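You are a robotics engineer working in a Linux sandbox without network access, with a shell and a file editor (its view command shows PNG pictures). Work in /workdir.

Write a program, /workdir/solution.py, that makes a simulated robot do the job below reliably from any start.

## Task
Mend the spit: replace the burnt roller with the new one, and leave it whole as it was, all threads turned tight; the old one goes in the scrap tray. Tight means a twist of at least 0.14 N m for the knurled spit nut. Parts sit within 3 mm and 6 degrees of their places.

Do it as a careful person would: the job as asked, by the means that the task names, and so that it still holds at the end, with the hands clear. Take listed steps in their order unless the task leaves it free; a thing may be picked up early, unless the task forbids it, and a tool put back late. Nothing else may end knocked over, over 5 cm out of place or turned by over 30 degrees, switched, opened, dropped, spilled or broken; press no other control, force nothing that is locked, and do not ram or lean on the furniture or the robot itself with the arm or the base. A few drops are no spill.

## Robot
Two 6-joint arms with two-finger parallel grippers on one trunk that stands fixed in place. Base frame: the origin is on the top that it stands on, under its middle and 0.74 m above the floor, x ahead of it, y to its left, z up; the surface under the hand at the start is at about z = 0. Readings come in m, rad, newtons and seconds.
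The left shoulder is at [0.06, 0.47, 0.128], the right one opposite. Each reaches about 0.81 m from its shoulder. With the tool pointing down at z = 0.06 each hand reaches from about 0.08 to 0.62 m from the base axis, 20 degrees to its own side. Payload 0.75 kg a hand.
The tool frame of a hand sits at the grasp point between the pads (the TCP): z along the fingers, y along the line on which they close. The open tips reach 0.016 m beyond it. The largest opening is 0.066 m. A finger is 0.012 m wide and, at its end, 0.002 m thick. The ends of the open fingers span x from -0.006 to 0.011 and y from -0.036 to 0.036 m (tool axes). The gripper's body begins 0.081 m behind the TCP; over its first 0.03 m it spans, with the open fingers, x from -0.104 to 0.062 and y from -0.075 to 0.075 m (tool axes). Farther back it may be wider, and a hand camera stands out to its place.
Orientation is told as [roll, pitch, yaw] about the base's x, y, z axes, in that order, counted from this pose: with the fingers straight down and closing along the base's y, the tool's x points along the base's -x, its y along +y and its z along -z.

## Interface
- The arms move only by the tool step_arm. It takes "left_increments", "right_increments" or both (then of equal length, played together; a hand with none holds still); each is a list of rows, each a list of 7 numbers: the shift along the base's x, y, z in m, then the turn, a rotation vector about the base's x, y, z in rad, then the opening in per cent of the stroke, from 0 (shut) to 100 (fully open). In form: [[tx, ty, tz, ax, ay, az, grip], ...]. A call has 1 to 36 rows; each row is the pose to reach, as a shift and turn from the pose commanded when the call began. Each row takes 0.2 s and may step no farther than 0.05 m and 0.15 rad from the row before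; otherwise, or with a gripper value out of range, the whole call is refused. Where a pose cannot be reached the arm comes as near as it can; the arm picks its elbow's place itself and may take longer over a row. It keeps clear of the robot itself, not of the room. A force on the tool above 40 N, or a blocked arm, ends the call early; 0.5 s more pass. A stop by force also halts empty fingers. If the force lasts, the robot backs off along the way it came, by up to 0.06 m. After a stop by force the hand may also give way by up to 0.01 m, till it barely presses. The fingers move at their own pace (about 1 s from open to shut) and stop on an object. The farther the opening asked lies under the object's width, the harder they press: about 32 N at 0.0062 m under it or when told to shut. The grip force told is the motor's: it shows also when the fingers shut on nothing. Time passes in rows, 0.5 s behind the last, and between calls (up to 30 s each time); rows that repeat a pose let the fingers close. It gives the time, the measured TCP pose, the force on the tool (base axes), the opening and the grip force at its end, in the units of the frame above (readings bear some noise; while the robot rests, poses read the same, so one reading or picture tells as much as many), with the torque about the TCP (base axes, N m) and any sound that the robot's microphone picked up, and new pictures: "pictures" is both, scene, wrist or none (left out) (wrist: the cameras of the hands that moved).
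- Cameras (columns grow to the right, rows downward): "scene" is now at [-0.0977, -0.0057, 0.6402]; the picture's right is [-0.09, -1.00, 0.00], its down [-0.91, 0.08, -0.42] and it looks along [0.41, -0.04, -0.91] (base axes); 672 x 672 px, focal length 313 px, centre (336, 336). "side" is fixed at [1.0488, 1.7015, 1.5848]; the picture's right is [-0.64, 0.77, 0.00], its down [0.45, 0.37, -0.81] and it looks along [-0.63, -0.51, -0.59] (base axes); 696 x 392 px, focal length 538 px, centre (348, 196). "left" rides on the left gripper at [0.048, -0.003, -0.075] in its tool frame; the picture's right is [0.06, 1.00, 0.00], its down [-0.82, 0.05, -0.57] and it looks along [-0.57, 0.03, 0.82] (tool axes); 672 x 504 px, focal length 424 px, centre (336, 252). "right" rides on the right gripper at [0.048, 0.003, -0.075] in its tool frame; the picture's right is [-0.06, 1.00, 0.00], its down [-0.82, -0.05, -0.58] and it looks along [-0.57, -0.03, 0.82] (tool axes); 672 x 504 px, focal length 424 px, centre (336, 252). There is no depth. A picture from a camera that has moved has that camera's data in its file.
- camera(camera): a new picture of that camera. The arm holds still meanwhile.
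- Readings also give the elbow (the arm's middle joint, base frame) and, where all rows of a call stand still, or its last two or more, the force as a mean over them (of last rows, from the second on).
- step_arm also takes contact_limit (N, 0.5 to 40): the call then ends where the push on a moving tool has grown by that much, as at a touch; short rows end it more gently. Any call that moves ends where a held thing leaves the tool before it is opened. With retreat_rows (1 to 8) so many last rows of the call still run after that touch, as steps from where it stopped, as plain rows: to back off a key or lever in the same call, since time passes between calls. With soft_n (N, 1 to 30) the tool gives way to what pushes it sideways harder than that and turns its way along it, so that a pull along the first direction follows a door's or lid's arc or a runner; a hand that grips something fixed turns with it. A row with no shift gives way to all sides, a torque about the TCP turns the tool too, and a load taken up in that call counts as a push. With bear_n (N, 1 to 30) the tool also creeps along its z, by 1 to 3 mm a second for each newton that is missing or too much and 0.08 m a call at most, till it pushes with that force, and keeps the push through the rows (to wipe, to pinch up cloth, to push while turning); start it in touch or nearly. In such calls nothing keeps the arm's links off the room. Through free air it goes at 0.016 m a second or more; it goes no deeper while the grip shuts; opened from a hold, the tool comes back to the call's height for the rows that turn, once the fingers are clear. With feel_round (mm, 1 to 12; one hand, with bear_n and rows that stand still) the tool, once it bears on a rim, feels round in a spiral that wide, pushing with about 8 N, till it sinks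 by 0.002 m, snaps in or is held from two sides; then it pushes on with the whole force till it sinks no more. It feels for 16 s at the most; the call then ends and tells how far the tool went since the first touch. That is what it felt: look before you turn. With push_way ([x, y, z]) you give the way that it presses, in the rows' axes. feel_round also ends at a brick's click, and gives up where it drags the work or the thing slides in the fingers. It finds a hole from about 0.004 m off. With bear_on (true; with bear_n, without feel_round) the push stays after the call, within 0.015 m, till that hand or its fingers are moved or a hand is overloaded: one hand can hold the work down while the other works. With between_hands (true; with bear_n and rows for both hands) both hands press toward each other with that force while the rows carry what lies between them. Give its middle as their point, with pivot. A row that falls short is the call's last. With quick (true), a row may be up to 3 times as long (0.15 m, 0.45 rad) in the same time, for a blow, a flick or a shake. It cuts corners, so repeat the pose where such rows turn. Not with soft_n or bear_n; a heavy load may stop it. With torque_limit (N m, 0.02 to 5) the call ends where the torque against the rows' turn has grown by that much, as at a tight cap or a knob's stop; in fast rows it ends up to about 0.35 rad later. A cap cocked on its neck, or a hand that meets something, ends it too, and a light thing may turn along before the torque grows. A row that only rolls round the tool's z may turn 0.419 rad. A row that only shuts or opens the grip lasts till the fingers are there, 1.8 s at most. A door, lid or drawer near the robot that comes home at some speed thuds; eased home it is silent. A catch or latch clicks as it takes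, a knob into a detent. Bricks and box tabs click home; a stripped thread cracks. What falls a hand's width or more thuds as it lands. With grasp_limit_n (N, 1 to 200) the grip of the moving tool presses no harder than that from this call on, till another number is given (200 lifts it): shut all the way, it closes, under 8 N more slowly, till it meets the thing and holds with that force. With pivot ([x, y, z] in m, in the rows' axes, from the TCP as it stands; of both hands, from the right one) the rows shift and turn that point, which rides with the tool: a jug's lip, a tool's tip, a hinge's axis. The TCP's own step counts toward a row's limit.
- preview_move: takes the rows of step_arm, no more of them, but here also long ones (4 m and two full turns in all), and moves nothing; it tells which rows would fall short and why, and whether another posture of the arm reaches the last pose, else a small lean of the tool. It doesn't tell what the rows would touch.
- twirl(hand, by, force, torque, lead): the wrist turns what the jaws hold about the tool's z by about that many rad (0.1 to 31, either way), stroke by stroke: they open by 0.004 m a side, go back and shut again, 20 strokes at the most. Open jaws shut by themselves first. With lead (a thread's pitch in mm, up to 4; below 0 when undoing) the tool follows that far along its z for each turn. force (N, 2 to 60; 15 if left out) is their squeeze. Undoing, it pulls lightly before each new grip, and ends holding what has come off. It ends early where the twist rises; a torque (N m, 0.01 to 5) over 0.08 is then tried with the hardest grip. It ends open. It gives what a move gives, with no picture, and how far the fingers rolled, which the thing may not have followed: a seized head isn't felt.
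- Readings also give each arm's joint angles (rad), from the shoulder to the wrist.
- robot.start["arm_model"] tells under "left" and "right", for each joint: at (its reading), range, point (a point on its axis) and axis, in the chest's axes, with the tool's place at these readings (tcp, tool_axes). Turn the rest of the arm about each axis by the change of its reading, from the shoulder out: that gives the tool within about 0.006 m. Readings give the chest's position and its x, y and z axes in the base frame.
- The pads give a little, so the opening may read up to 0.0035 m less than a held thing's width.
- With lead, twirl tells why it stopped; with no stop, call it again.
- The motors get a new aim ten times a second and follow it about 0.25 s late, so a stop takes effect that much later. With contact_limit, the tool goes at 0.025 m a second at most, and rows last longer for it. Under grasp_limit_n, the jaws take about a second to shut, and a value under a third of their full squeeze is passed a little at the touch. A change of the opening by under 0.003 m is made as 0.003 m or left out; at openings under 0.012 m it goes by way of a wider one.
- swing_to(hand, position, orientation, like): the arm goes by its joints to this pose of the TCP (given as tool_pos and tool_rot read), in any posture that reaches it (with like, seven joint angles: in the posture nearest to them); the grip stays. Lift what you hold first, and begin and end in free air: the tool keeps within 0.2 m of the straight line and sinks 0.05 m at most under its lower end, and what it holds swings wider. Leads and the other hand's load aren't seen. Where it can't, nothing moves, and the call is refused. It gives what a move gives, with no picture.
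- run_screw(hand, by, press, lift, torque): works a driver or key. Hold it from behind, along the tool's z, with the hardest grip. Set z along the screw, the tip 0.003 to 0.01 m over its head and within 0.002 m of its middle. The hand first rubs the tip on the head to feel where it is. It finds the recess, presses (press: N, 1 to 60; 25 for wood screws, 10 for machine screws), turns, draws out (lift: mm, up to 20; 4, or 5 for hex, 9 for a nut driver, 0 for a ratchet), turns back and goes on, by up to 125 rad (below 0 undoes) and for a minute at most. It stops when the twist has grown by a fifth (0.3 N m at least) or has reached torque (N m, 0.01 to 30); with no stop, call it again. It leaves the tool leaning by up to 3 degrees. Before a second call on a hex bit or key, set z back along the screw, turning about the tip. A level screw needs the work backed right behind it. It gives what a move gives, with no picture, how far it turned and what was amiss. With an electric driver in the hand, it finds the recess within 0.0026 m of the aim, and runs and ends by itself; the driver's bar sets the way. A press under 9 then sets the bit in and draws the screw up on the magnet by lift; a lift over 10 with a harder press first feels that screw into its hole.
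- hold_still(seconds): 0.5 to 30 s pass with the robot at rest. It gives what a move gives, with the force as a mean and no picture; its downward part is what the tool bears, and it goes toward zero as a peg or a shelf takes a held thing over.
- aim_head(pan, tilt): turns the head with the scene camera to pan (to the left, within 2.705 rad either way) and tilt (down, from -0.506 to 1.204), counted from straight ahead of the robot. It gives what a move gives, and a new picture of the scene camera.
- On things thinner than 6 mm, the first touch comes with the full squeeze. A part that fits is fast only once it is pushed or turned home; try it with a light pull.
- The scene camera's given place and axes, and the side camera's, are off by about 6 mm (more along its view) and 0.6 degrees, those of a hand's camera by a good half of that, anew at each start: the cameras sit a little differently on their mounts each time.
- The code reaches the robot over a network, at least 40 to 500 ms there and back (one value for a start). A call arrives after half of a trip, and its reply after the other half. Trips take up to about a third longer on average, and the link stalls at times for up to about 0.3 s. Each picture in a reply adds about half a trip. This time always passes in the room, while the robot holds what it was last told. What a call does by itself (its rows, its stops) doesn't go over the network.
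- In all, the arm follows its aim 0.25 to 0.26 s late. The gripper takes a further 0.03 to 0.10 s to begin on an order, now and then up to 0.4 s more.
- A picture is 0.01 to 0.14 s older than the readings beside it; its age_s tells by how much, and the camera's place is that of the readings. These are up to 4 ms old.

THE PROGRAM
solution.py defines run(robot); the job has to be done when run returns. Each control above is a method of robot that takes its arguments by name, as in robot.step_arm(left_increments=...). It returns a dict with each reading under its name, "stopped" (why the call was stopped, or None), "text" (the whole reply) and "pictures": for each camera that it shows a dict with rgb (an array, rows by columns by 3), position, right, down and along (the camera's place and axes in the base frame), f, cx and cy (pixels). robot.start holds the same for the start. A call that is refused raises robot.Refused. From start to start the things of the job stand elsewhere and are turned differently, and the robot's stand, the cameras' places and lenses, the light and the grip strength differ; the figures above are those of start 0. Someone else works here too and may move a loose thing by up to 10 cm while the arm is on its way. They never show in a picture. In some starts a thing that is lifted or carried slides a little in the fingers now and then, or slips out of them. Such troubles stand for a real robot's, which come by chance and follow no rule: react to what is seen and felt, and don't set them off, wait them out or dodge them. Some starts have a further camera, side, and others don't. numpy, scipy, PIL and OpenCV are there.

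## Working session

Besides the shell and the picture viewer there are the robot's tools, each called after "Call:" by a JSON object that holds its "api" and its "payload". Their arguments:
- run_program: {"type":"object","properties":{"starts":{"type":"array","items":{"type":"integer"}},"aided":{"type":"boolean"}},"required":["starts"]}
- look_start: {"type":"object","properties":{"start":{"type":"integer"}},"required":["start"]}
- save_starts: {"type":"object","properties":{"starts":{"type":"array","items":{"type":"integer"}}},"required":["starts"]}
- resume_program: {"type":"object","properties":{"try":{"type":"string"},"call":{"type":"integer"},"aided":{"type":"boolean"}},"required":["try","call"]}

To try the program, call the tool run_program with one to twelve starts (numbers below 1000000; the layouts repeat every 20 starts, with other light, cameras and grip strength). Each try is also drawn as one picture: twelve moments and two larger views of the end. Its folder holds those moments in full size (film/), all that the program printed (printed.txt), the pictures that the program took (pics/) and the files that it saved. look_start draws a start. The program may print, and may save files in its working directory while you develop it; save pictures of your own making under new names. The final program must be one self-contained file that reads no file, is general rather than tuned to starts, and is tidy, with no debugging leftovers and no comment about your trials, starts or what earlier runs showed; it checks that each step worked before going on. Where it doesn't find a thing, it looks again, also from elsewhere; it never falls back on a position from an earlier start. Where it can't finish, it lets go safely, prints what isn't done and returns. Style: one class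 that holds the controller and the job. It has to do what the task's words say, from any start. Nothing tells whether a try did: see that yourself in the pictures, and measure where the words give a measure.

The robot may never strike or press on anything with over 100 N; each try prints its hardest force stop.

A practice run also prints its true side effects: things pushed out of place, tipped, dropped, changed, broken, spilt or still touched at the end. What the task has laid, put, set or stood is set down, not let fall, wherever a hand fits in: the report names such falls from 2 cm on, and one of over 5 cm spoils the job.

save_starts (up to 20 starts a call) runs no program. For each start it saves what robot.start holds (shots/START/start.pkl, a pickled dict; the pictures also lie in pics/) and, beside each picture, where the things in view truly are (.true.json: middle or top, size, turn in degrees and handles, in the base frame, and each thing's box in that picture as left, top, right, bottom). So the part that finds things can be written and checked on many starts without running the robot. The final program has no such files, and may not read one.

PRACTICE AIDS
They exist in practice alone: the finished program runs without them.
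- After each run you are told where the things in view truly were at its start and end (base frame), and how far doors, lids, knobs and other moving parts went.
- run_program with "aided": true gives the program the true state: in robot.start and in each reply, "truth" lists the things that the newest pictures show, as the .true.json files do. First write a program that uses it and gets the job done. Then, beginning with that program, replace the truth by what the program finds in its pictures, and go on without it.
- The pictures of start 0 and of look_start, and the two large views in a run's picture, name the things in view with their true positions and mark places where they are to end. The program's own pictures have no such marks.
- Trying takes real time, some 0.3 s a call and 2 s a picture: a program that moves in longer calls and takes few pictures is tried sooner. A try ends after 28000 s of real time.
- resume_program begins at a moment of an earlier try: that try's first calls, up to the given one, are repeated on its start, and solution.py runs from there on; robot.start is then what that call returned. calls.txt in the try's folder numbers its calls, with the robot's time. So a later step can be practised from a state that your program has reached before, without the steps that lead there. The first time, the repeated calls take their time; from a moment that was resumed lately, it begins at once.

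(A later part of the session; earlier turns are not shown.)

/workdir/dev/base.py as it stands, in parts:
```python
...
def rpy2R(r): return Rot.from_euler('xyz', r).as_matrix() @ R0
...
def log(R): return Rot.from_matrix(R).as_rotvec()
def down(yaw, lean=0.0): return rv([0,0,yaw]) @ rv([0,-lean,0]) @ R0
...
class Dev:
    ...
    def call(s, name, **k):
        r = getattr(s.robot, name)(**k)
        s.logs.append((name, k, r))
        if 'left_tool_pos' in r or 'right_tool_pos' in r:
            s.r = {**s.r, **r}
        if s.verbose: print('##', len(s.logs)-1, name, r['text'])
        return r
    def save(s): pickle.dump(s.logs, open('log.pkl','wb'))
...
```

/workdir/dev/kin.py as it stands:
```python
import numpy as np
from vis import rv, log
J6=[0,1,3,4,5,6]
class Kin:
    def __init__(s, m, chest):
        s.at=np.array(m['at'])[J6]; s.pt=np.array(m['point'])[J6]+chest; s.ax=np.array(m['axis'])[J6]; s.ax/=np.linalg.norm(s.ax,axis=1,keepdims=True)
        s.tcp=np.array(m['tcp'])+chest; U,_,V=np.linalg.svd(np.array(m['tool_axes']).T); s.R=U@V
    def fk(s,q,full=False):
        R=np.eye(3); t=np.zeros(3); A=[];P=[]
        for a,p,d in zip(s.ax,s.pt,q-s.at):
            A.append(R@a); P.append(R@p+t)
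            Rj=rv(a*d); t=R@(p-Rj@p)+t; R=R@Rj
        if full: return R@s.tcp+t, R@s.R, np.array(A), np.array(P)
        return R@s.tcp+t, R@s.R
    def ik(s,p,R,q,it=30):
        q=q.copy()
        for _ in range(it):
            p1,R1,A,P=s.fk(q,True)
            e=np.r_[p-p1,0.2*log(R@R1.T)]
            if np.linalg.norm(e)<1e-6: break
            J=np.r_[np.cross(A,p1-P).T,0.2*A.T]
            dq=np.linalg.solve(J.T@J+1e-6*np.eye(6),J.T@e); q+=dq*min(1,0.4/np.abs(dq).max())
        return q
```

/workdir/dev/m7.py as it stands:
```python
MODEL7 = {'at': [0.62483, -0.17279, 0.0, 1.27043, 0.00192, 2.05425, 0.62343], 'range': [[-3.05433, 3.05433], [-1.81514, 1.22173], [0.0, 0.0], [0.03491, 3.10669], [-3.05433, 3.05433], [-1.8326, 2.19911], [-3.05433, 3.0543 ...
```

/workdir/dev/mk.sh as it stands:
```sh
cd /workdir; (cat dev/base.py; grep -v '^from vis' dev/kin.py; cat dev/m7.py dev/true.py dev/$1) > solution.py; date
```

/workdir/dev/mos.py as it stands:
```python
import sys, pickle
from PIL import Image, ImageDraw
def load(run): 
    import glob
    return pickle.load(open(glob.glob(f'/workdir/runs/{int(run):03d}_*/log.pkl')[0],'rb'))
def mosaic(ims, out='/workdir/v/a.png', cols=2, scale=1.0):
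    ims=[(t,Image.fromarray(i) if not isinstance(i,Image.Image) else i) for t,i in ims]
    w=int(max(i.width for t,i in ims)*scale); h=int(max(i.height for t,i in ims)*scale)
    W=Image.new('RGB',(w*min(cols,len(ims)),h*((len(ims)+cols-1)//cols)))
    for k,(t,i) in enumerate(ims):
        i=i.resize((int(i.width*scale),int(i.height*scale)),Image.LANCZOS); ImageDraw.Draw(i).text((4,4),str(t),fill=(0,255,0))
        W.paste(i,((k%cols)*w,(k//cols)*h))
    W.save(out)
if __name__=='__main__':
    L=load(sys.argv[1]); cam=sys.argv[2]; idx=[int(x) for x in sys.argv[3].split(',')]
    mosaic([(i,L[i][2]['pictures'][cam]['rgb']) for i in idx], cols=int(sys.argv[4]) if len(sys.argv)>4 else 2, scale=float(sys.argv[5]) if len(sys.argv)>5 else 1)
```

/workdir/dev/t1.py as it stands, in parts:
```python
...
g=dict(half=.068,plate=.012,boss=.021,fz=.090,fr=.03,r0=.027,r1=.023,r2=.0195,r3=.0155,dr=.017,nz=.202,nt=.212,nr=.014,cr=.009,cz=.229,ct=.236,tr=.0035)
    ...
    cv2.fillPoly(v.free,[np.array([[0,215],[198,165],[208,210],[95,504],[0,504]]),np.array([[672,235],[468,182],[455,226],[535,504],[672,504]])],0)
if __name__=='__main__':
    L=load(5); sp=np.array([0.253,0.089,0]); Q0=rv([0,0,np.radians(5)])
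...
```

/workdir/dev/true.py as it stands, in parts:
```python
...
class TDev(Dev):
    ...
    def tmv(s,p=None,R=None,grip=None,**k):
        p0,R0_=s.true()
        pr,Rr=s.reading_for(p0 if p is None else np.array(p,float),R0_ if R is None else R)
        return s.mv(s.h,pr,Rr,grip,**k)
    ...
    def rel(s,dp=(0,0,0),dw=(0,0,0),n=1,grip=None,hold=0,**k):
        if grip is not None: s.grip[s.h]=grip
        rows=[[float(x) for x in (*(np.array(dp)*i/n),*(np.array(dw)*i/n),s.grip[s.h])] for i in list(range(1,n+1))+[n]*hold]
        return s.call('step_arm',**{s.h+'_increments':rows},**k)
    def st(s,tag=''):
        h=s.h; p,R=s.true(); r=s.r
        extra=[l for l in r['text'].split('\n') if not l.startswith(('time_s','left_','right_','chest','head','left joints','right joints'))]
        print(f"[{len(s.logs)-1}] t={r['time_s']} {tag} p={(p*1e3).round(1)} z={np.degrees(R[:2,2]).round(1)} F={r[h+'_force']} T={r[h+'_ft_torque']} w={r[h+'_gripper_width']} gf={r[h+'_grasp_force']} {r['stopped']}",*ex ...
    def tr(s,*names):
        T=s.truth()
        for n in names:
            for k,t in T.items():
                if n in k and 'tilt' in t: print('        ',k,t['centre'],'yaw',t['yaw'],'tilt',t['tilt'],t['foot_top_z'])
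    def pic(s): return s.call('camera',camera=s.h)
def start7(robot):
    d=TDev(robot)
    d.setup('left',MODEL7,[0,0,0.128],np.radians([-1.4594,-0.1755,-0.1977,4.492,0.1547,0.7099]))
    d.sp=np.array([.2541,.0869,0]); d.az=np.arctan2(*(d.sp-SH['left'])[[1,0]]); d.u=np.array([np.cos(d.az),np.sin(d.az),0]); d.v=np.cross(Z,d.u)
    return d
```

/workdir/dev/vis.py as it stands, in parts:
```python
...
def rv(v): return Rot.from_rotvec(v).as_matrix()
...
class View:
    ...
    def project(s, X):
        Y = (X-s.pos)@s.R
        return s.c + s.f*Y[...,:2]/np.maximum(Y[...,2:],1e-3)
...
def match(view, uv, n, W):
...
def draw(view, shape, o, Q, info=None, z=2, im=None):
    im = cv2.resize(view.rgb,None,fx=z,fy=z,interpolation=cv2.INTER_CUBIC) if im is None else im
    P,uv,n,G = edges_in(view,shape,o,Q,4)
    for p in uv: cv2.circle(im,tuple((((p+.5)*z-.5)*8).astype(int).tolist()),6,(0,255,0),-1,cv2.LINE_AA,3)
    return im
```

View /workdir/v/a.png

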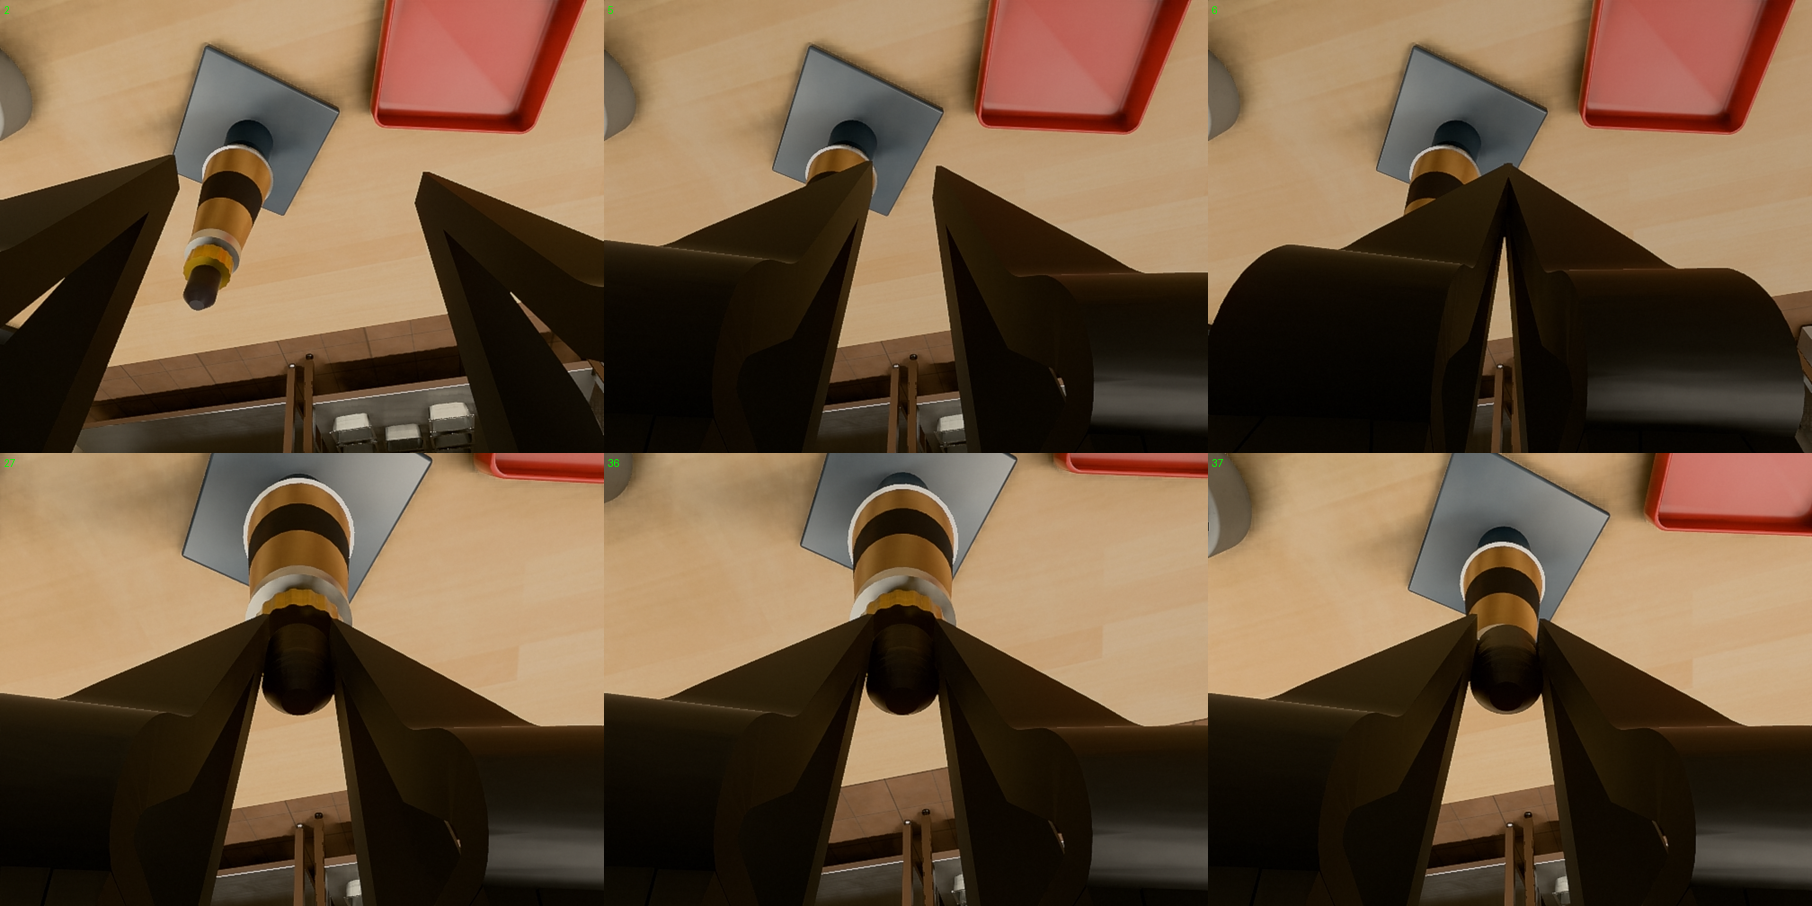

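```bash
cd /workdir; cat > dev/e6.py <<'EOF'
def run(robot):
    d=start7(robot); sp=d.sp; R=down(d.az); d.grip['left']=0
    try:
        park=np.array([0.36,0.10,0])
        d.tmv(park+.28*Z,R); d.tmv(park+.06*Z,R); d.st('over park')
        d.rel([0,0,-.06],n=15,contact_limit=5,pictures='wrist'); d.st('touch'); d.tr('cap')
        d.rel(grip=50,hold=2); d.rel([0,0,.05],n=3,pictures='wrist'); d.st('let go'); d.tr('cap')
        d.tmv(park+.28*Z,R); d.tmv(sp-.03*d.u+.28*Z,R,pictures='wrist'); d.tmv(sp+.28*Z,R,pictures='wrist'); d.tr('spindle')
        # joint-space staircase
        K=d.K; q0=d.q(); qc=q0.copy()
        def jstep(seq):
            nonlocal qc
            p0,R0_=K.fk(qc); rows=[]
            for q in seq:
                p,Rq=K.fk(q); rows.append([float(x) for x in (*(p-p0),*log(Rq@R0_.T),d.grip['left'])])
            qc=seq[-1].copy(); d.call('step_arm',left_increments=rows)
            print('J',((qc-q0)*1e3).round().astype(int),((d.q()-q0)*1e3).round(1))
        s=np.array([1,-1,-1,1,1,1])*.004
        for k in [1]*8+[-1]*14+[1]*10: jstep([qc+k*s])
        for t in (2,2,5): d.call('hold_still',seconds=t); print('H',((d.q()-q0)*1e3).round(1))
        amp=np.array([6,20,20,12,12,8])*1e-3
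        for off in (0,2,4,4,2,0,-2,1):
            tgt=q0+off*s/4*2
            jstep([tgt+amp*a for a in (1,1,-.8,-.8,.6,.6,-.45,-.45,.3,.3,-.15,-.15,0,0)])
    finally:
        d.save()
EOF
sh dev/mk.sh e6.py
```

```text
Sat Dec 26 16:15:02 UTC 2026
```

Call:
{"api": "resume_program", "payload": {"try": "006_start7", "call": 37, "aided": true}}

```text
start 7: the program ran to its end; ended at 114 s after 51 calls; force stops 0; side effects: none; picture: runs/007_start7/film.png
truly, at the start (base frame, m): spit stand middle [0.253, 0.089, 0.03], turned 5.0 degrees; spit spindle middle [0.253, 0.089, 0.121], turned 5.0 degrees; large roller middle [0.253, 0.089, 0.109], turned 5.0 degrees; new roller middle [0.263, 0.371, 0.024], turned -127.0 degrees; small roller middle [0.253, 0.089, 0.173], turned 5.0 degrees; end disc middle [0.253, 0.089, 0.193], turned 5.0 degrees; knurled spit nut middle [0.253, 0.089, 0.205], turned 5.0 degrees; spit end cap middle [0.253, 0.089, 0.225], turned 5.0 degrees; burnt roller middle [0.253, 0.089, 0.141], turned 5.0 degrees; cone spit scrap top [0.381, 0.257, 0.004], turned 28.0 degrees; roller board middle [0.225, 0.327, 0.01], turned 42.0 degrees; scrap tray middle [0.381, 0.257, 0.018], turned 28.0 degrees
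truly, at the end (base frame, m): spit stand middle [0.253, 0.089, 0.03], turned 5.0 degrees; spit spindle middle [0.252, 0.089, 0.121], turned 5.0 degrees; large roller middle [0.253, 0.089, 0.109], turned 5.0 degrees; new roller middle [0.263, 0.371, 0.024], turned -127.0 degrees; small roller middle [0.253, 0.089, 0.173], turned 5.0 degrees; end disc middle [0.253, 0.089, 0.193], turned 4.0 degrees; knurled spit nut middle [0.252, 0.089, 0.205], turned 5.0 degrees; spit end cap middle [0.359, 0.105, 0.012], turned 1.0 degrees; burnt roller middle [0.253, 0.089, 0.141], turned 5.0 degrees; cone spit scrap top [0.381, 0.257, 0.004], turned 28.0 degrees; scrap tray middle [0.381, 0.257, 0.018], turned 28.0 degrees; roller board middle [0.225, 0.327, 0.01], turned 42.0 degrees; cone spit leaflet middle [-0.113, 0.166, 0.133], turned 54.0 degrees
.9   7.    9.5   4.1]
J [ 12 -12 -12  12  12  12] [  7.1   4.3 -21.3  16.2  13.3   7.5]
J [ 16 -16 -16  16  16  16] [ 13.5   4.6 -31.4  15.9  23.6  14.3]
J [ 20 -20 -20  20  20  20] [ 18.9   4.4 -31.5  15.8  22.3  21.7]
J [ 24 -24 -24  24  24  24] [ 19.8   4.5 -35.   24.1  26.8  24.7]
J [ 28 -28 -28  28  28  28] [ 26.7   5.  -41.7  25.   32.1  26.6]
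J [ 32 -32 -32  32  32  32] [ 28.1   4.4 -43.2  33.3  34.   29.3]
J [ 28 -28 -28  28  28  28] [ 28.    4.1 -46.6  34.2  32.7  28.5]
J [ 24 -24 -24  24  24  24] [ 27.2   3.6 -42.8  28.   24.4  26.3]
J [ 20 -20 -20  20  20  20] [ 19.7   3.7 -36.6  26.1  20.   22.5]
J [ 16 -16 -16  16  16  16] [ 17.7   3.8 -35.9  20.9  19.2  21.1]
J [ 12 -12 -12  12  12  12] [ 15.3   4.  -29.3  15.9  14.3  16.6]
J [ 8 -8 -8  8  8  8] [  9.4   3.2 -19.5  16.2   4.9  11.3]
J [ 4 -4 -4  4  4  4] [  6.9   4.5 -21.1   9.    8.    6.7]
J [0 0 0 0 0 0] [  1.5   2.6 -16.8   7.1   1.3   2.3]
J [-4  4  4 -4 -4 -4] [ -0.9   7.1 -17.2  -0.    0.9  -3. ]
J [-8  8  8 -8 -8 -8] [-6.8  6.7 -4.1  0.3 -9.1 -7.1]
J [-12  12  12 -12 -12 -12] [ -8.9  12.7  -2.9  -6.9 -10.5  -8.9]
J [-16  16  16 -16 -16 -16] [-12.2  15.7   1.5 -11.9 -15.3 -13. ]
J [-20  20  20 -20 -20 -20] [-17.7  21.4   3.3 -14.  -16.2 -18. ]
J [-24  24  24 -24 -24 -24] [-20.5  29.2   2.9 -21.3 -17.1 -22.5]
J [-20  20  20 -20 -20 -20] [-20.8  28.8   4.2 -21.2 -18.  -22.7]
J [-16  16  16 -16 -16 -16] [-20.1  28.6   4.5 -12.  -17.8 -19.7]
J [-12  12  12 -12 -12 -12] [-14.4  30.    2.9 -12.1 -10.9 -12.6]
J [-8  8  8 -8 -8 -8] [ -9.6  28.2   4.8 -10.   -9.7  -9.4]
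J [-4  4  4 -4 -4 -4] [-8.5 29.1 -5.4 -0.9 -0.3 -6.8]
J [0 0 0 0 0 0] [-3.2 28.3 -5.3  0.2 -1.1 -1. ]
J [ 4 -4 -4  4  4  4] [ -0.2  29.6 -10.3   7.4   5.7   1.3]
J [ 8 -8 -8  8  8  8] [  6.1  28.5 -16.7   9.4  12.7   7.7]
J [ 12 -12 -12  12  12  12] [ 10.   28.3 -19.6   9.4  13.   11.6]
J [ 16 -16 -16  16  16  16] [ 11.5  24.9 -24.4  19.7  17.3  17.7]
H [ 13.   24.4 -27.8  19.6  18.2  17.1]
H [ 13.2  23.6 -29.7  19.5  19.   17.3]
H [ 13.4  21.  -32.   19.4  20.   17.4]
J [0 0 0 0 0 0] [ -0.6  24.  -15.9   2.1   0.9  -1.1]
J [ 4 -4 -4  4  4  4] [  2.5  20.2 -12.4   7.3   2.2   1.2]
J [ 8 -8 -8  8  8  8] [  6.7  17.5 -19.7  13.3  10.7   8.5]
J [ 8 -8 -8  8  8  8] [  8.   14.6 -23.2   9.1  10.9   4.6]
J [ 4 -4 -4  4  4  4] [  4.8  17.5 -20.    5.1   7.8   3.6]
J [0 0 0 0 0 0] [ -1.9  21.1 -18.3   2.    5.8  -4.8]
J [-4  4  4 -4 -4 -4] [ -4.9  24.6 -11.8  -0.8  -5.1  -4.7]
J [ 2 -2 -2  2  2  2] [  1.6  25.5 -18.3   4.1   6.9   1.2]
```

```bash
cd /workdir; grep -v '^J' runs/007_start7/printed.txt | cut -c1-220 | head; python3 dev/mos.py 7 left 4,6,8,9 2 0.9; cat > dev/e7.py <<'EOF'
def run(robot):
    d=start7(robot); sp=d.sp+[-.0005,.0015,0]; R=down(d.az); d.grip['left']=65
    try:
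        d.tmv(sp+.275*Z,R); d.tmv(sp+.25*Z,R,step=.01); d.tmv(sp+.235*Z,R,step=.01); d.st(); d.tmv(sp+.2175*Z,R,step=.005,pictures='wrist'); d.st('at nut')
        d.rel(grip=0,grasp_limit_n=20,hold=3,pictures='wrist'); d.st('gripped'); d.tr('nut','spindle','stand')
        for i in range(4):
            d.rel(dw=[0,0,.3],n=3,pictures='wrist'); d.st('turn'); d.tr('nut','spindle','stand')
        r=d.call('twirl',hand='left',by=-6.0,force=25,lead=-1.5); d.st('twirl'); d.pic(); d.tr('nut','spindle','stand')
    finally:
        d.save()
EOF
sh dev/mk.sh e7.py
```

```text
[2] t=40.6 over park p=[361.2 100.9  65.3] z=[ 0.1 -0.3] F=[1.5, -2.0, 2.9] T=[0.13, 0.12, 0.05] w=0.0166 gf=18.5 None
[3] t=43.9 touch p=[358.7 103.2  17.7] z=[-0.4  0.3] F=[-6.4, 7.2, -0.8] T=[-0.14, -0.16, -0.02] w=0.0166 gf=18.6 stopped in row 14 (left hand): the force on the tool changed by as much as was asked; the commanded pose n
         spit end cap [0.359, 0.105, 0.012] yaw 1.0 tilt 3 [0.0, 0.024]
[5] t=46.9 let go p=[357.7 105.6  53.7] z=[-1.6  1.9] F=[-0.4, 2.0, -5.7] T=[-0.15, -0.16, -0.04] w=0.0325 gf=0.0 None
         spit end cap [0.359, 0.105, 0.012] yaw 1.0 tilt 0 [0.0, 0.023]
         spit spindle [0.252, 0.089, 0.121] yaw 5.0 tilt 0 [0.016, 0.226]
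H [ 13.   24.4 -27.8  19.6  18.2  17.1]
H [ 13.2  23.6 -29.7  19.5  19.   17.3]
H [ 13.4  21.  -32.   19.4  20.   17.4]
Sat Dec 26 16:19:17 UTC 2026Traceback (most recent call last):
  File "/workdir/dev/mos.py", line 16, in <module>
    mosaic([(i,L[i][2]['pictures'][cam]['rgb']) for i in idx], cols=int(sys.argv[4]) if len(sys.argv)>4 else 2, scale=float(sys.argv[5]) if len(sys.argv)>5 else 1)
               ~~~~~~~~~~~~~~~~~~~^^^^^
KeyError: 'left'
```

View /workdir/v/a.png

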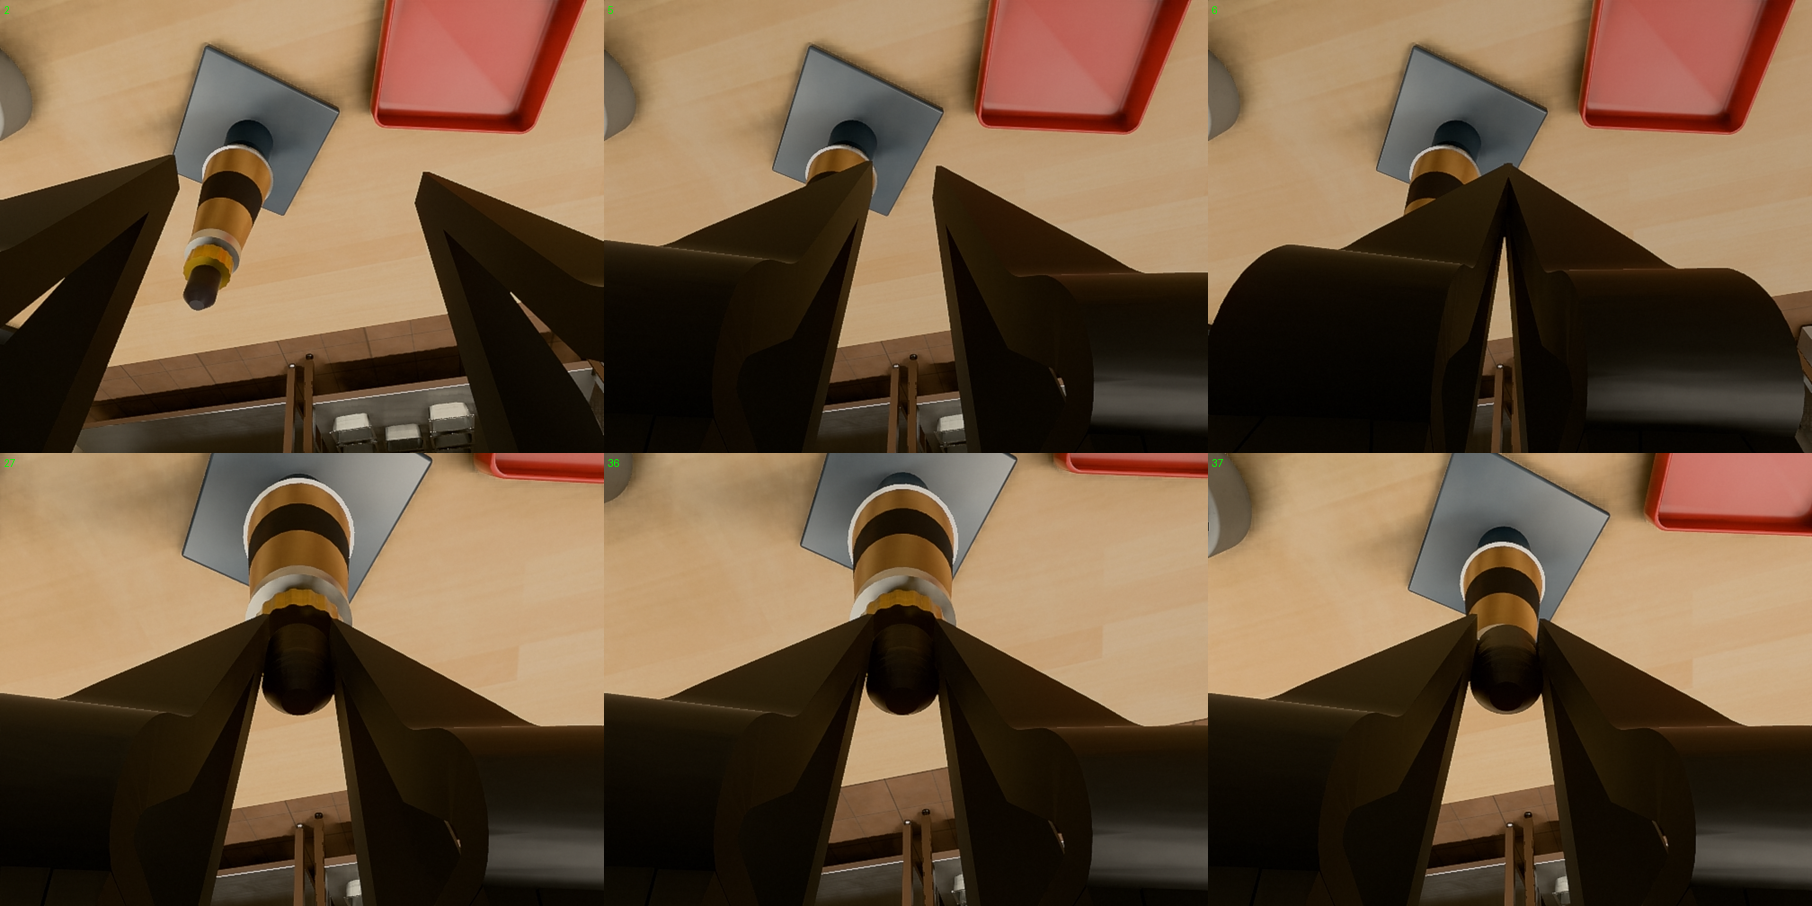

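Call:
{"api": "resume_program", "payload": {"try": "007_start7", "call": 46, "aided": true}}

```text
start 7: the program ran to its end; ended at 68 s after 11 calls; force stops 0; side effects: cone spit nut is still touched; picture: runs/008_start7/film.png
truly, at the start (base frame, m): spit stand middle [0.253, 0.089, 0.03], turned 5.0 degrees; spit spindle middle [0.253, 0.089, 0.121], turned 5.0 degrees; large roller middle [0.253, 0.089, 0.109], turned 5.0 degrees; new roller middle [0.263, 0.371, 0.024], turned -127.0 degrees; small roller middle [0.253, 0.089, 0.173], turned 5.0 degrees; end disc middle [0.253, 0.089, 0.193], turned 5.0 degrees; knurled spit nut middle [0.253, 0.089, 0.205], turned 5.0 degrees; spit end cap middle [0.253, 0.089, 0.225], turned 5.0 degrees; burnt roller middle [0.253, 0.089, 0.141], turned 5.0 degrees; cone spit scrap top [0.381, 0.257, 0.004], turned 28.0 degrees; roller board middle [0.225, 0.327, 0.01], turned 42.0 degrees; scrap tray middle [0.381, 0.257, 0.018], turned 28.0 degrees
truly, at the end (base frame, m): spit stand middle [0.253, 0.089, 0.03], turned 5.0 degrees; spit spindle middle [0.255, 0.089, 0.121], turned 5.0 degrees; large roller middle [0.254, 0.089, 0.109], turned 7.0 degrees; new roller middle [0.263, 0.371, 0.024], turned -127.0 degrees; small roller middle [0.256, 0.089, 0.173], turned 7.0 degrees; end disc middle [0.257, 0.089, 0.193], turned 7.0 degrees; knurled spit nut middle [0.257, 0.089, 0.205], turned 5.0 degrees; burnt roller middle [0.255, 0.089, 0.141], turned 7.0 degrees; cone spit scrap top [0.381, 0.257, 0.004], turned 28.0 degrees; scrap tray middle [0.381, 0.257, 0.018], turned 28.0 degrees; roller board middle [0.225, 0.327, 0.01], turned 42.0 degrees; cone spit leaflet middle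 [-0.113, 0.166, 0.133], turned 54.0 degrees
 F=[4.3, -11.5, 5.3] T=[0.15, 0.01, 0.02] w=0.0426 gf=0.1 None
[4] t=56.4 at nut p=[254.4  88.8 214.5] z=[-0.2  0.3] F=[4.6, -12.6, 3.0] T=[0.25, 0.04, 0.03] w=0.0426 gf=0.2 None
[5] t=58.6 gripped p=[254.3  89.7 214.6] z=[-0.4  0.1] F=[1.3, -3.9, 0.0] T=[-0.14, -0.11, 0.01] w=0.0268 gf=18.1 None
         knurled spit nut [0.255, 0.091, 0.205] yaw 5.0 tilt 1 [0.198, 0.212]
         spit spindle [0.254, 0.09, 0.121] yaw 5.0 tilt 1 [0.016, 0.227]
         spit stand [0.253, 0.089, 0.03] yaw 5.0 tilt 0 [0.0, 0.06]
[6] t=60.3 turn p=[252.1  92.4 217.5] z=[-0.7  1.1] F=[-5.4, 9.9, -13.2] T=[-0.22, -0.06, -0.17] w=0.026 gf=18.4 None
         knurled spit nut [0.255, 0.092, 0.207] yaw 6.0 tilt 1 [0.199, 0.214]
         spit spindle [0.254, 0.09, 0.123] yaw 6.0 tilt 1 [0.017, 0.229]
         spit stand [0.253, 0.089, 0.03] yaw 5.0 tilt 0 [0.0, 0.06]
[7] t=62.0 turn p=[250.2  92.5 220.4] z=[-1.2  1.9] F=[-5.6, 8.0, -10.1] T=[-0.03, -0.03, -0.07] w=0.0226 gf=18.8 None
         knurled spit nut [0.258, 0.091, 0.208] yaw 5.0 tilt 2 [0.2, 0.215]
         spit spindle [0.255, 0.09, 0.124] yaw 5.0 tilt 2 [0.018, 0.231]
         spit stand [0.253, 0.089, 0.03] yaw 5.0 tilt 0 [0.0, 0.06]
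[8] t=63.7 turn p=[245.6  90.6 222.9] z=[-2.6  2.3] F=[-7.8, 7.2, -5.2] T=[0.08, 0.07, -0.08] w=0.0154 gf=19.4 None
         knurled spit nut [0.258, 0.091, 0.208] yaw 5.0 tilt 2 [0.2, 0.215]
         spit spindle [0.255, 0.09, 0.124] yaw 5.0 tilt 2 [0.018, 0.231]
         spit stand [0.253, 0.089, 0.03] yaw 5.0 tilt 0 [0.0, 0.06]
[9] t=65.4 turn p=[242.1  87.2 223.3] z=[-4.   2.5] F=[-3.6, 3.9, -4.8] T=[-0.16, -0.12, 0.1] w=0.0073 gf=19.1 stopped in row 3 (left hand): the held thing left the tool; the commanded pose is now the measured one stopped in row 3 (left hand): the held thing left the tool; the commanded pose is now the measured one
         knurled spit nut [0.257, 0.092, 0.208] yaw 5.0 tilt 2 [0.2, 0.216]
         spit spindle [0.255, 0.09, 0.124] yaw 5.0 tilt 2 [0.018, 0.231]
         spit stand [0.253, 0.089, 0.03] yaw 5.0 tilt 0 [0.0, 0.06]
[10] t=67.5 twirl p=[241.9  87.5 223.4] z=[-3.9  2.7] F=[-2.2, 3.5, -2.4] T=[-0.23, -0.05, 0.01] w=0.0 gf=25.9 the jaws are shut, and hold nothing fingers rolled: 0.0 strokes: 0 stopped: the jaws are shut, and hold nothing
         knurled spit nut [0.257, 0.089, 0.205] yaw 5.0 tilt 2 [0.197, 0.212]
         spit spindle [0.255, 0.089, 0.121] yaw 5.0 tilt 2 [0.015, 0.227]
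         spit stand [0.253, 0.089, 0.03] yaw 5.0 tilt 0 [0.0, 0.06]
```

```bash
cd /workdir; python3 - <<'EOF'
import sys; sys.path.insert(0,'dev'); from mos import *
A=load(7);B=load(8)
mosaic([(i,Image.fromarray(L[i][2]['pictures']['left']['rgb']).crop((160,0,520,380))) for L,i in ((A,3),(A,5),(A,7),(A,8),(B,4),(B,5),(B,6),(B,7))],cols=4,scale=1.25)
print(A[3][2]['text'])
EOF
```

```text
time_s: 43.9
left_tool_pos: [0.3599, 0.1048, 0.0158]
left_tool_rot: [0.063, 0.028, -1.173]
left_force: [-6.4, 7.2, -0.8]
left_ft_torque: [-0.14, -0.16, -0.02]
left_gripper_width: 0.0166
left_grasp_force: 18.6
left_joint angles: [0.911, 0.552, 0.0, 1.496, -0.077, 1.108, -0.229]
left_elbow: [0.187, 0.306, 0.352]
right_tool_pos: [0.2999, -0.4704, 0.326]
right_tool_rot: [0.002, 0.01, 0.001]
right_force: [-0.1, -0.6, -0.3]
right_ft_torque: [-0.06, 0.03, -0.02]
right_gripper_width: 0.066
right_grasp_force: 0.1
right_joint angles: [-0.003, -0.335, 0.0, 1.585, 0.002, 1.904, -0.005]
right_elbow: [0.0172, -0.47, 0.431]
left joints allow a turn about the tool's z of: [2.793, -3.142]
chest position: [0.0, 0.0, 0.128]
chest axes: [[1.0, 0.0, 0.0], [0.0, 1.0, 0.0], [0.0, 0.0, 1.0]]
head pan, tilt: [0.377, 1.061]
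stopped in row 14 (left hand): the force on the tool changed by as much as was asked; the commanded pose now lies on the row's line, as far along as the tool got
```

View /workdir/v/a.png

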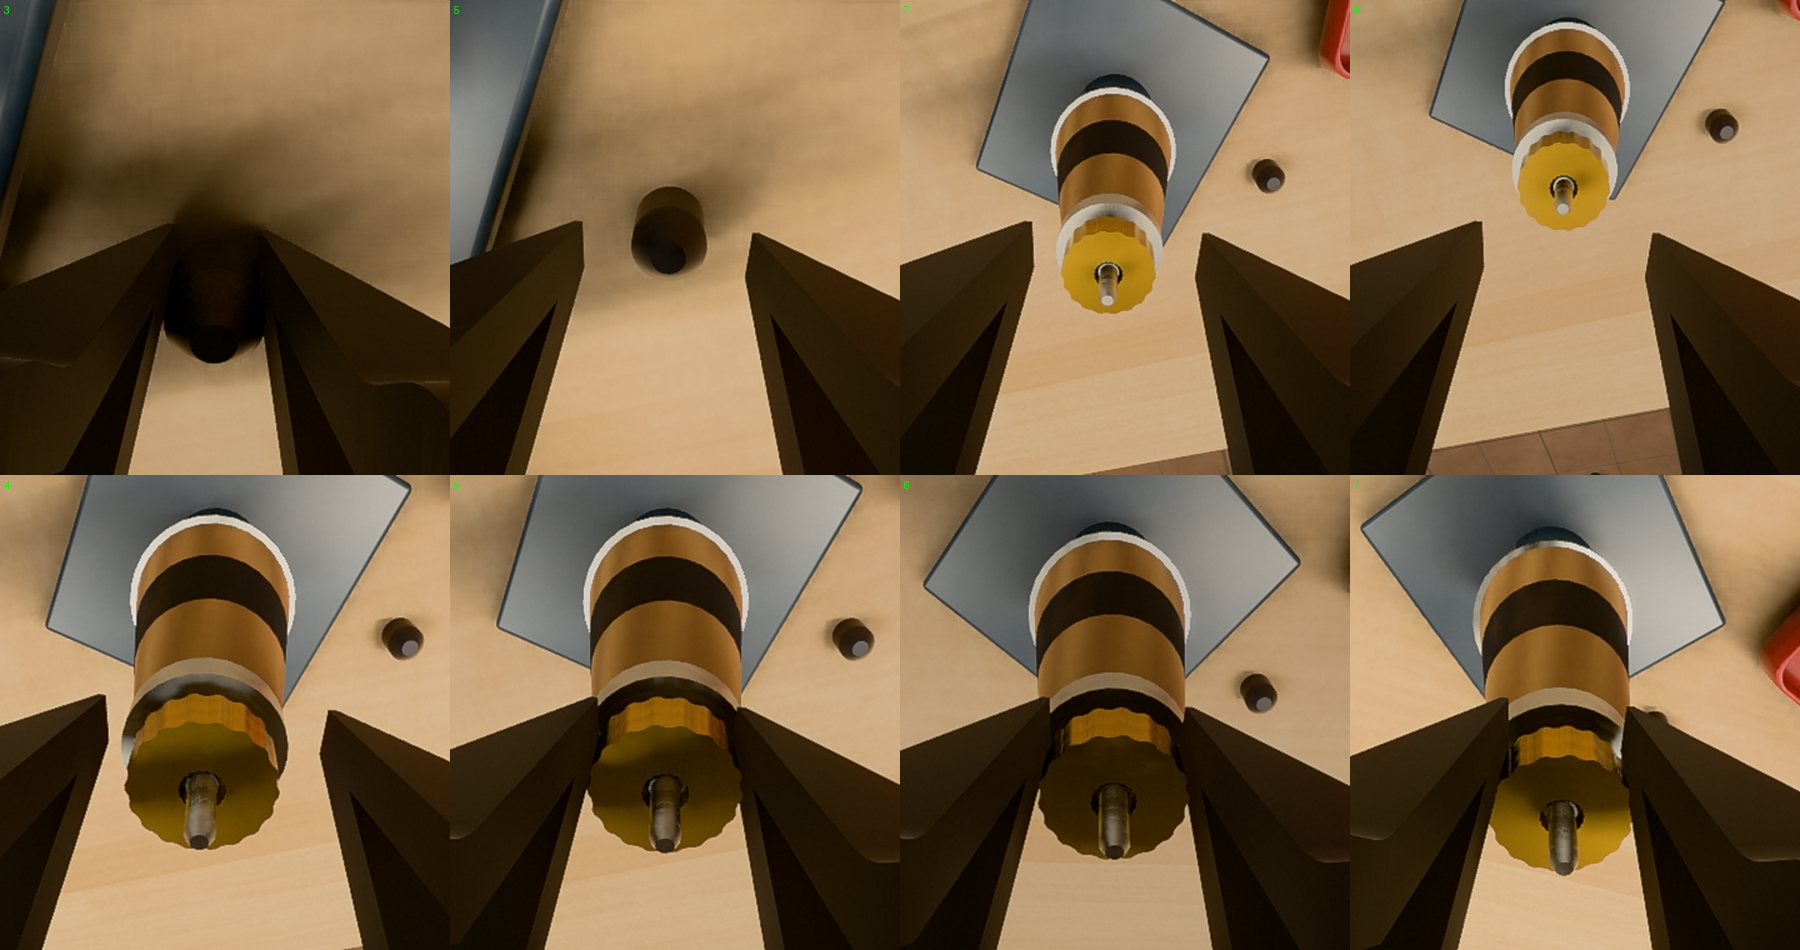

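```bash
cd /workdir; python3 - <<'EOF'
import sys; sys.path.insert(0,'dev'); from mos import *
import numpy as np
A=load(6)
ims=[]
for i,(xl,xr) in ((2,(192,470)),(3,(235,430)),(4,(268,395))):
    im=A[i][2]['pictures']['left']['rgb']; im=(255*(im/255.)**0.55).astype(np.uint8)
    ims.append((i,Image.fromarray(im).crop((xl-40,160,xl+30,260)).resize((70*4,400),Image.BICUBIC)))
    ims.append((i,Image.fromarray(im).crop((xr-30,160,xr+40,260)).resize((70*4,400),Image.BICUBIC)))
mosaic(ims,cols=6)
EOF
cat > dev/t5.py <<'EOF'
import sys; sys.path.insert(0,'/workdir/dev')
from t1 import *
from scipy.optimize import least_squares
L=load(6)
def line_fit(v,a,b,W=4):
    a,b=np.array(a,float),np.array(b,float)
    for it in range(3):
        t=np.linspace(0,1,30)[:,None]; uv=a+t*(b-a); d=(b-a)/np.linalg.norm(b-a); n=np.array([d[1],-d[0]])
        off,st=match(v,uv,np.tile(n,(30,1)),W if it==0 else 2); k=np.polyfit(t[:,0],off,1,w=st+1e-3)
        a=a+n*k[1]; b=b+n*(k[0]+k[1])
    l=np.cross([*a,1],[*b,1]); return l/np.hypot(*l[:2])
def X(a,b): p=np.cross(a,b); return p[:2]/p[2]
for i in (2,3,4):
    r=L[i][2]; v=View(r['pictures']['left']); p=np.array(r['left_tool_pos']); R=rpy2R(r['left_tool_rot'])
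    cp=(v.pos-p)@R+[.0045775,.0011973,-.0003465]; cR=rv(np.radians([.3526,.1199,.013]))@R.T@v.R
    dark=(v.lab[...,0]<32).astype(np.uint8)
    w=r['left_gripper_width']
    for sg in (-1,1):
        # silhouette inner boundary, back-projected on the plane of the pad
        pts=[]
        for y in list(range(170,240,3))+list(range(240,350,20)):
            row=v.lab[y,:,0]; xs=np.arange(336,0,-1) if sg<0 else np.arange(336,671)
            j=np.argmax(row[xs]<25) if not(sg<0 and i==2 and y<340) else None
            if j is None:
                x0=int(205-(max(y,210)-210)*0.37); xs=np.arange(x0,0,-1); j=np.argmax(row[xs]<25)
            x=xs[j]-sg*0.5; d=cR@np.array([(x-335.5)/v.f,(y-251.5)/v.f,1]); t=(sg*w/2-cp[1])/d[1]; P=(cp+t*d)*1e3
            pts.append((y,int(x),round(P[0],1),round(P[2],1)))
        if i==2 or sg>0: print(w,sg,' '.join(f'{a}:{b}:({c},{e})' for a,b,c,e in pts if abs(c)<40))
EOF
python3 dev/t5.py
```

```text
0.066 -1 170:205:(5.3,28.9) 173:193:(8.8,19.3) 176:194:(7.8,19.7) 179:194:(7.2,19.4) 182:195:(6.2,19.8) 185:195:(5.5,19.5) 188:195:(4.9,19.2) 191:196:(3.8,19.6) 194:196:(3.2,19.3) 197:196:(2.5,19.0) 200:197:(1.4,19.4) 203:197:(0.7,19.1) 206:198:(-0.3,19.5) 209:198:(-1.0,19.2) 212:197:(-1.3,18.1) 215:196:(-1.6,17.1) 218:194:(-1.4,15.4) 221:193:(-1.7,14.4) 224:192:(-1.9,13.4) 227:191:(-2.2,12.4) 230:189:(-2.1,10.8) 233:188:(-2.3,9.8) 236:187:(-2.6,8.9) 239:186:(-2.8,8.0) 240:185:(-2.6,7.3) 260:177:(-3.6,0.8) 280:169:(-4.6,-5.1) 300:161:(-5.4,-10.5) 320:153:(-6.2,-15.4)
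0.066 1 194:470:(9.8,14.6) 197:469:(8.9,14.7) 200:468:(8.1,14.9) 203:467:(7.2,15.0) 206:466:(6.3,15.1) 209:466:(5.8,14.6) 212:465:(4.9,14.7) 215:464:(4.0,14.8) 218:463:(3.0,14.9) 221:462:(2.1,15.1) 224:462:(1.6,14.5) 227:462:(1.0,14.0) 230:463:(0.9,12.9) 233:463:(0.3,12.3) 236:464:(0.2,11.2) 239:465:(0.1,10.1) 240:465:(-0.1,9.9) 260:472:(-0.8,2.8) 280:478:(-1.8,-3.2) 300:484:(-2.8,-8.6) 320:490:(-3.6,-13.6) 340:496:(-4.4,-18.2)
0.046 1 191:429:(10.2,13.8) 194:428:(9.3,14.2) 197:428:(8.8,13.6) 200:427:(7.8,13.9) 203:426:(6.8,14.3) 206:426:(6.3,13.7) 209:425:(5.3,14.1) 212:425:(4.8,13.5) 215:424:(3.8,13.8) 218:423:(2.7,14.2) 221:423:(2.2,13.6) 224:422:(1.2,14.0) 227:423:(1.2,12.5) 230:424:(1.2,11.1) 233:425:(1.3,9.7) 236:425:(0.8,9.2) 239:426:(0.8,7.8) 240:426:(0.6,7.7) 260:431:(0.0,0.6) 280:436:(-0.5,-5.8) 300:440:(-1.5,-11.0) 320:445:(-1.9,-16.2) 340:450:(-2.3,-21.0)
0.03 1 188:396:(12.2,10.3) 191:396:(11.8,9.8) 194:395:(10.7,10.4) 197:395:(10.3,9.8) 200:394:(9.2,10.5) 203:394:(8.7,9.9) 206:393:(7.6,10.5) 209:393:(7.1,9.9) 212:392:(6.0,10.6) 215:392:(5.5,10.0) 218:391:(4.3,10.7) 221:391:(3.9,10.1) 224:391:(3.4,9.5) 227:392:(3.7,7.6) 230:393:(4.0,5.9) 233:393:(3.6,5.3) 236:394:(3.9,3.6) 239:394:(3.5,3.1) 240:394:(3.3,2.9) 260:398:(3.4,-4.6) 280:402:(3.4,-11.2) 300:405:(2.8,-16.3) 320:409:(2.9,-21.5) 340:413:(2.9,-26.2)
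```

View /workdir/v/a.png

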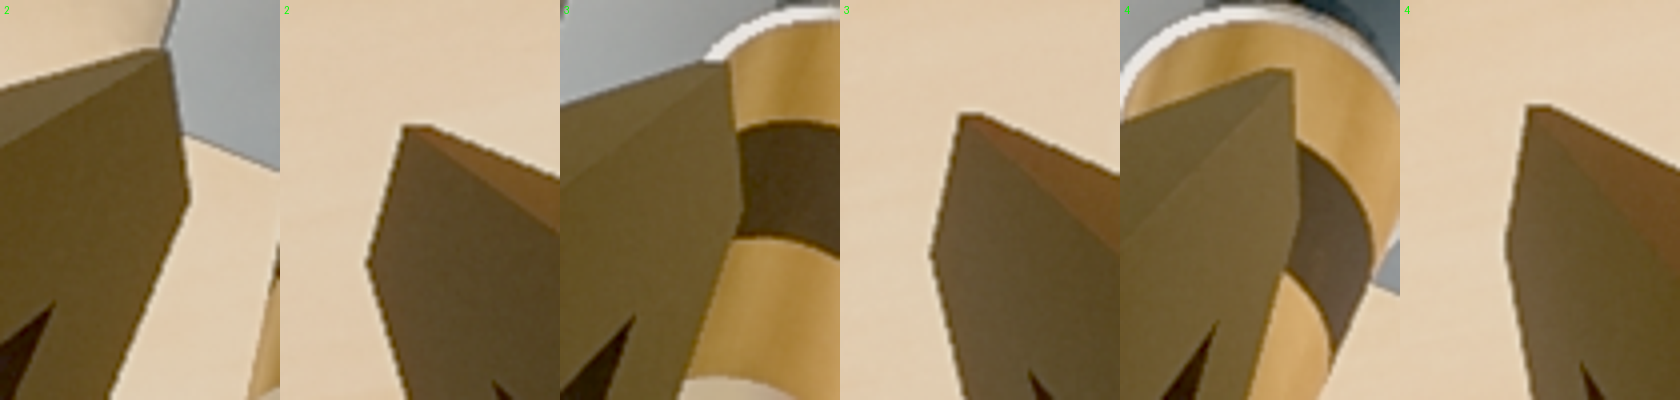

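```bash
cd /workdir; cat > dev/t6.py <<'EOF'
import sys; sys.path.insert(0,'/workdir/dev')
from t1 import *
from scipy.optimize import least_squares
from scipy.spatial import cKDTree
def fingers(g,w):
    lines=[]
    for sg in (-1,1):
        y=w/2+g['dy']
        A=np.array([g['ax'],sg*y,.016]); B=np.array([g['bx'],sg*y,.016+g['bz']])
        C=B+[g['cx'],sg*g['cy'],-.035]
        D=A+[0,sg*g['th'],0]; E=D+[g['ex'],sg*g['ey'],-.022]
        lines+=[(A+.1*(B-A),A+.9*(B-A)),(B+.04*(C-B),C),(D+.06*(E-D),E)]
    return dict(cones=[],rims=[],sides=[],lines=lines)
G=dict(dy=0,ax=.0097,bx=-.0005,bz=0,cx=-.005,cy=0.001,th=.0014,ex=.003,ey=.015)
if __name__=='__main__':
    L=load(6); D=[]
    for i in (2,3,4,5):
        r=L[i][2]; v=View(r['pictures']['left']); p=np.array(r['left_tool_pos']); R=rpy2R(r['left_tool_rot'])
        v.pos=(v.pos-p)@R+[.0045775,.0011973-.0008,-.0003465-.001]; v.R=rv(np.radians([.3526,.1199,.013]))@R.T@v.R; D.append((v,r['left_gripper_width']))
    keys=list(G); x=np.r_[[G[k] for k in keys],0,0]
    def pts(x,v,w):
        S=fingers(dict(zip(keys,x)),w); t=np.linspace(0,1,25)[:,None]
        P=np.concatenate([a+t*(b-a) for a,b in S['lines']])+[0,x[-2],x[-1]]; uv=v.project(P).reshape(6,25,2); d=uv[:,-1]-uv[:,0]; n=np.stack([d[:,1],-d[:,0]],1); n/=np.linalg.norm(n,axis=1,keepdims=True)
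        return uv.reshape(-1,2),np.repeat(n,25,0)
    for W in (25,15,10,6,4,3,2):
        M=[]
        for v,w in D:
            uv,n=pts(x,v,w); k=np.arange(-W,W+.1,.5); dk=np.minimum(v.lab[...,0],45)
            off,st=match(v,uv,n,W); M.append((uv+off[:,None]*n,n,st>4))
        s=least_squares(lambda x:np.concatenate([(((pts(x,v,w)[0]-t)*n).sum(1))[ok] for (v,w),(t,n,ok) in zip(D,M)]),x,loss='cauchy',f_scale=W/4,x_scale=1e-3); x=s.x
    print({k:round(a*1e3,2) for k,a in zip(keys+['oy','oz'],x)}, np.median(np.abs(s.fun)))
    ims=[(0,draw(v,fingers(dict(zip(keys,x)),w),np.array([0,x[-2],x[-1]]),np.eye(3))[250:850]) for v,w in (D[0],D[3])]
    mosaic(ims,cols=1,scale=.8)
EOF
python3 dev/t6.py
```

```text
{'dy': np.float64(-0.63), 'ax': np.float64(9.13), 'bx': np.float64(0.94), 'bz': np.float64(0.14), 'cx': np.float64(-14.04), 'cy': np.float64(3.9), 'th': np.float64(4.75), 'ex': np.float64(4.41), 'ey': np.float64(9.77), 'oy': np.float64(-0.05), 'oz': np.float64(-1.51)} 0.2852857510518223
```

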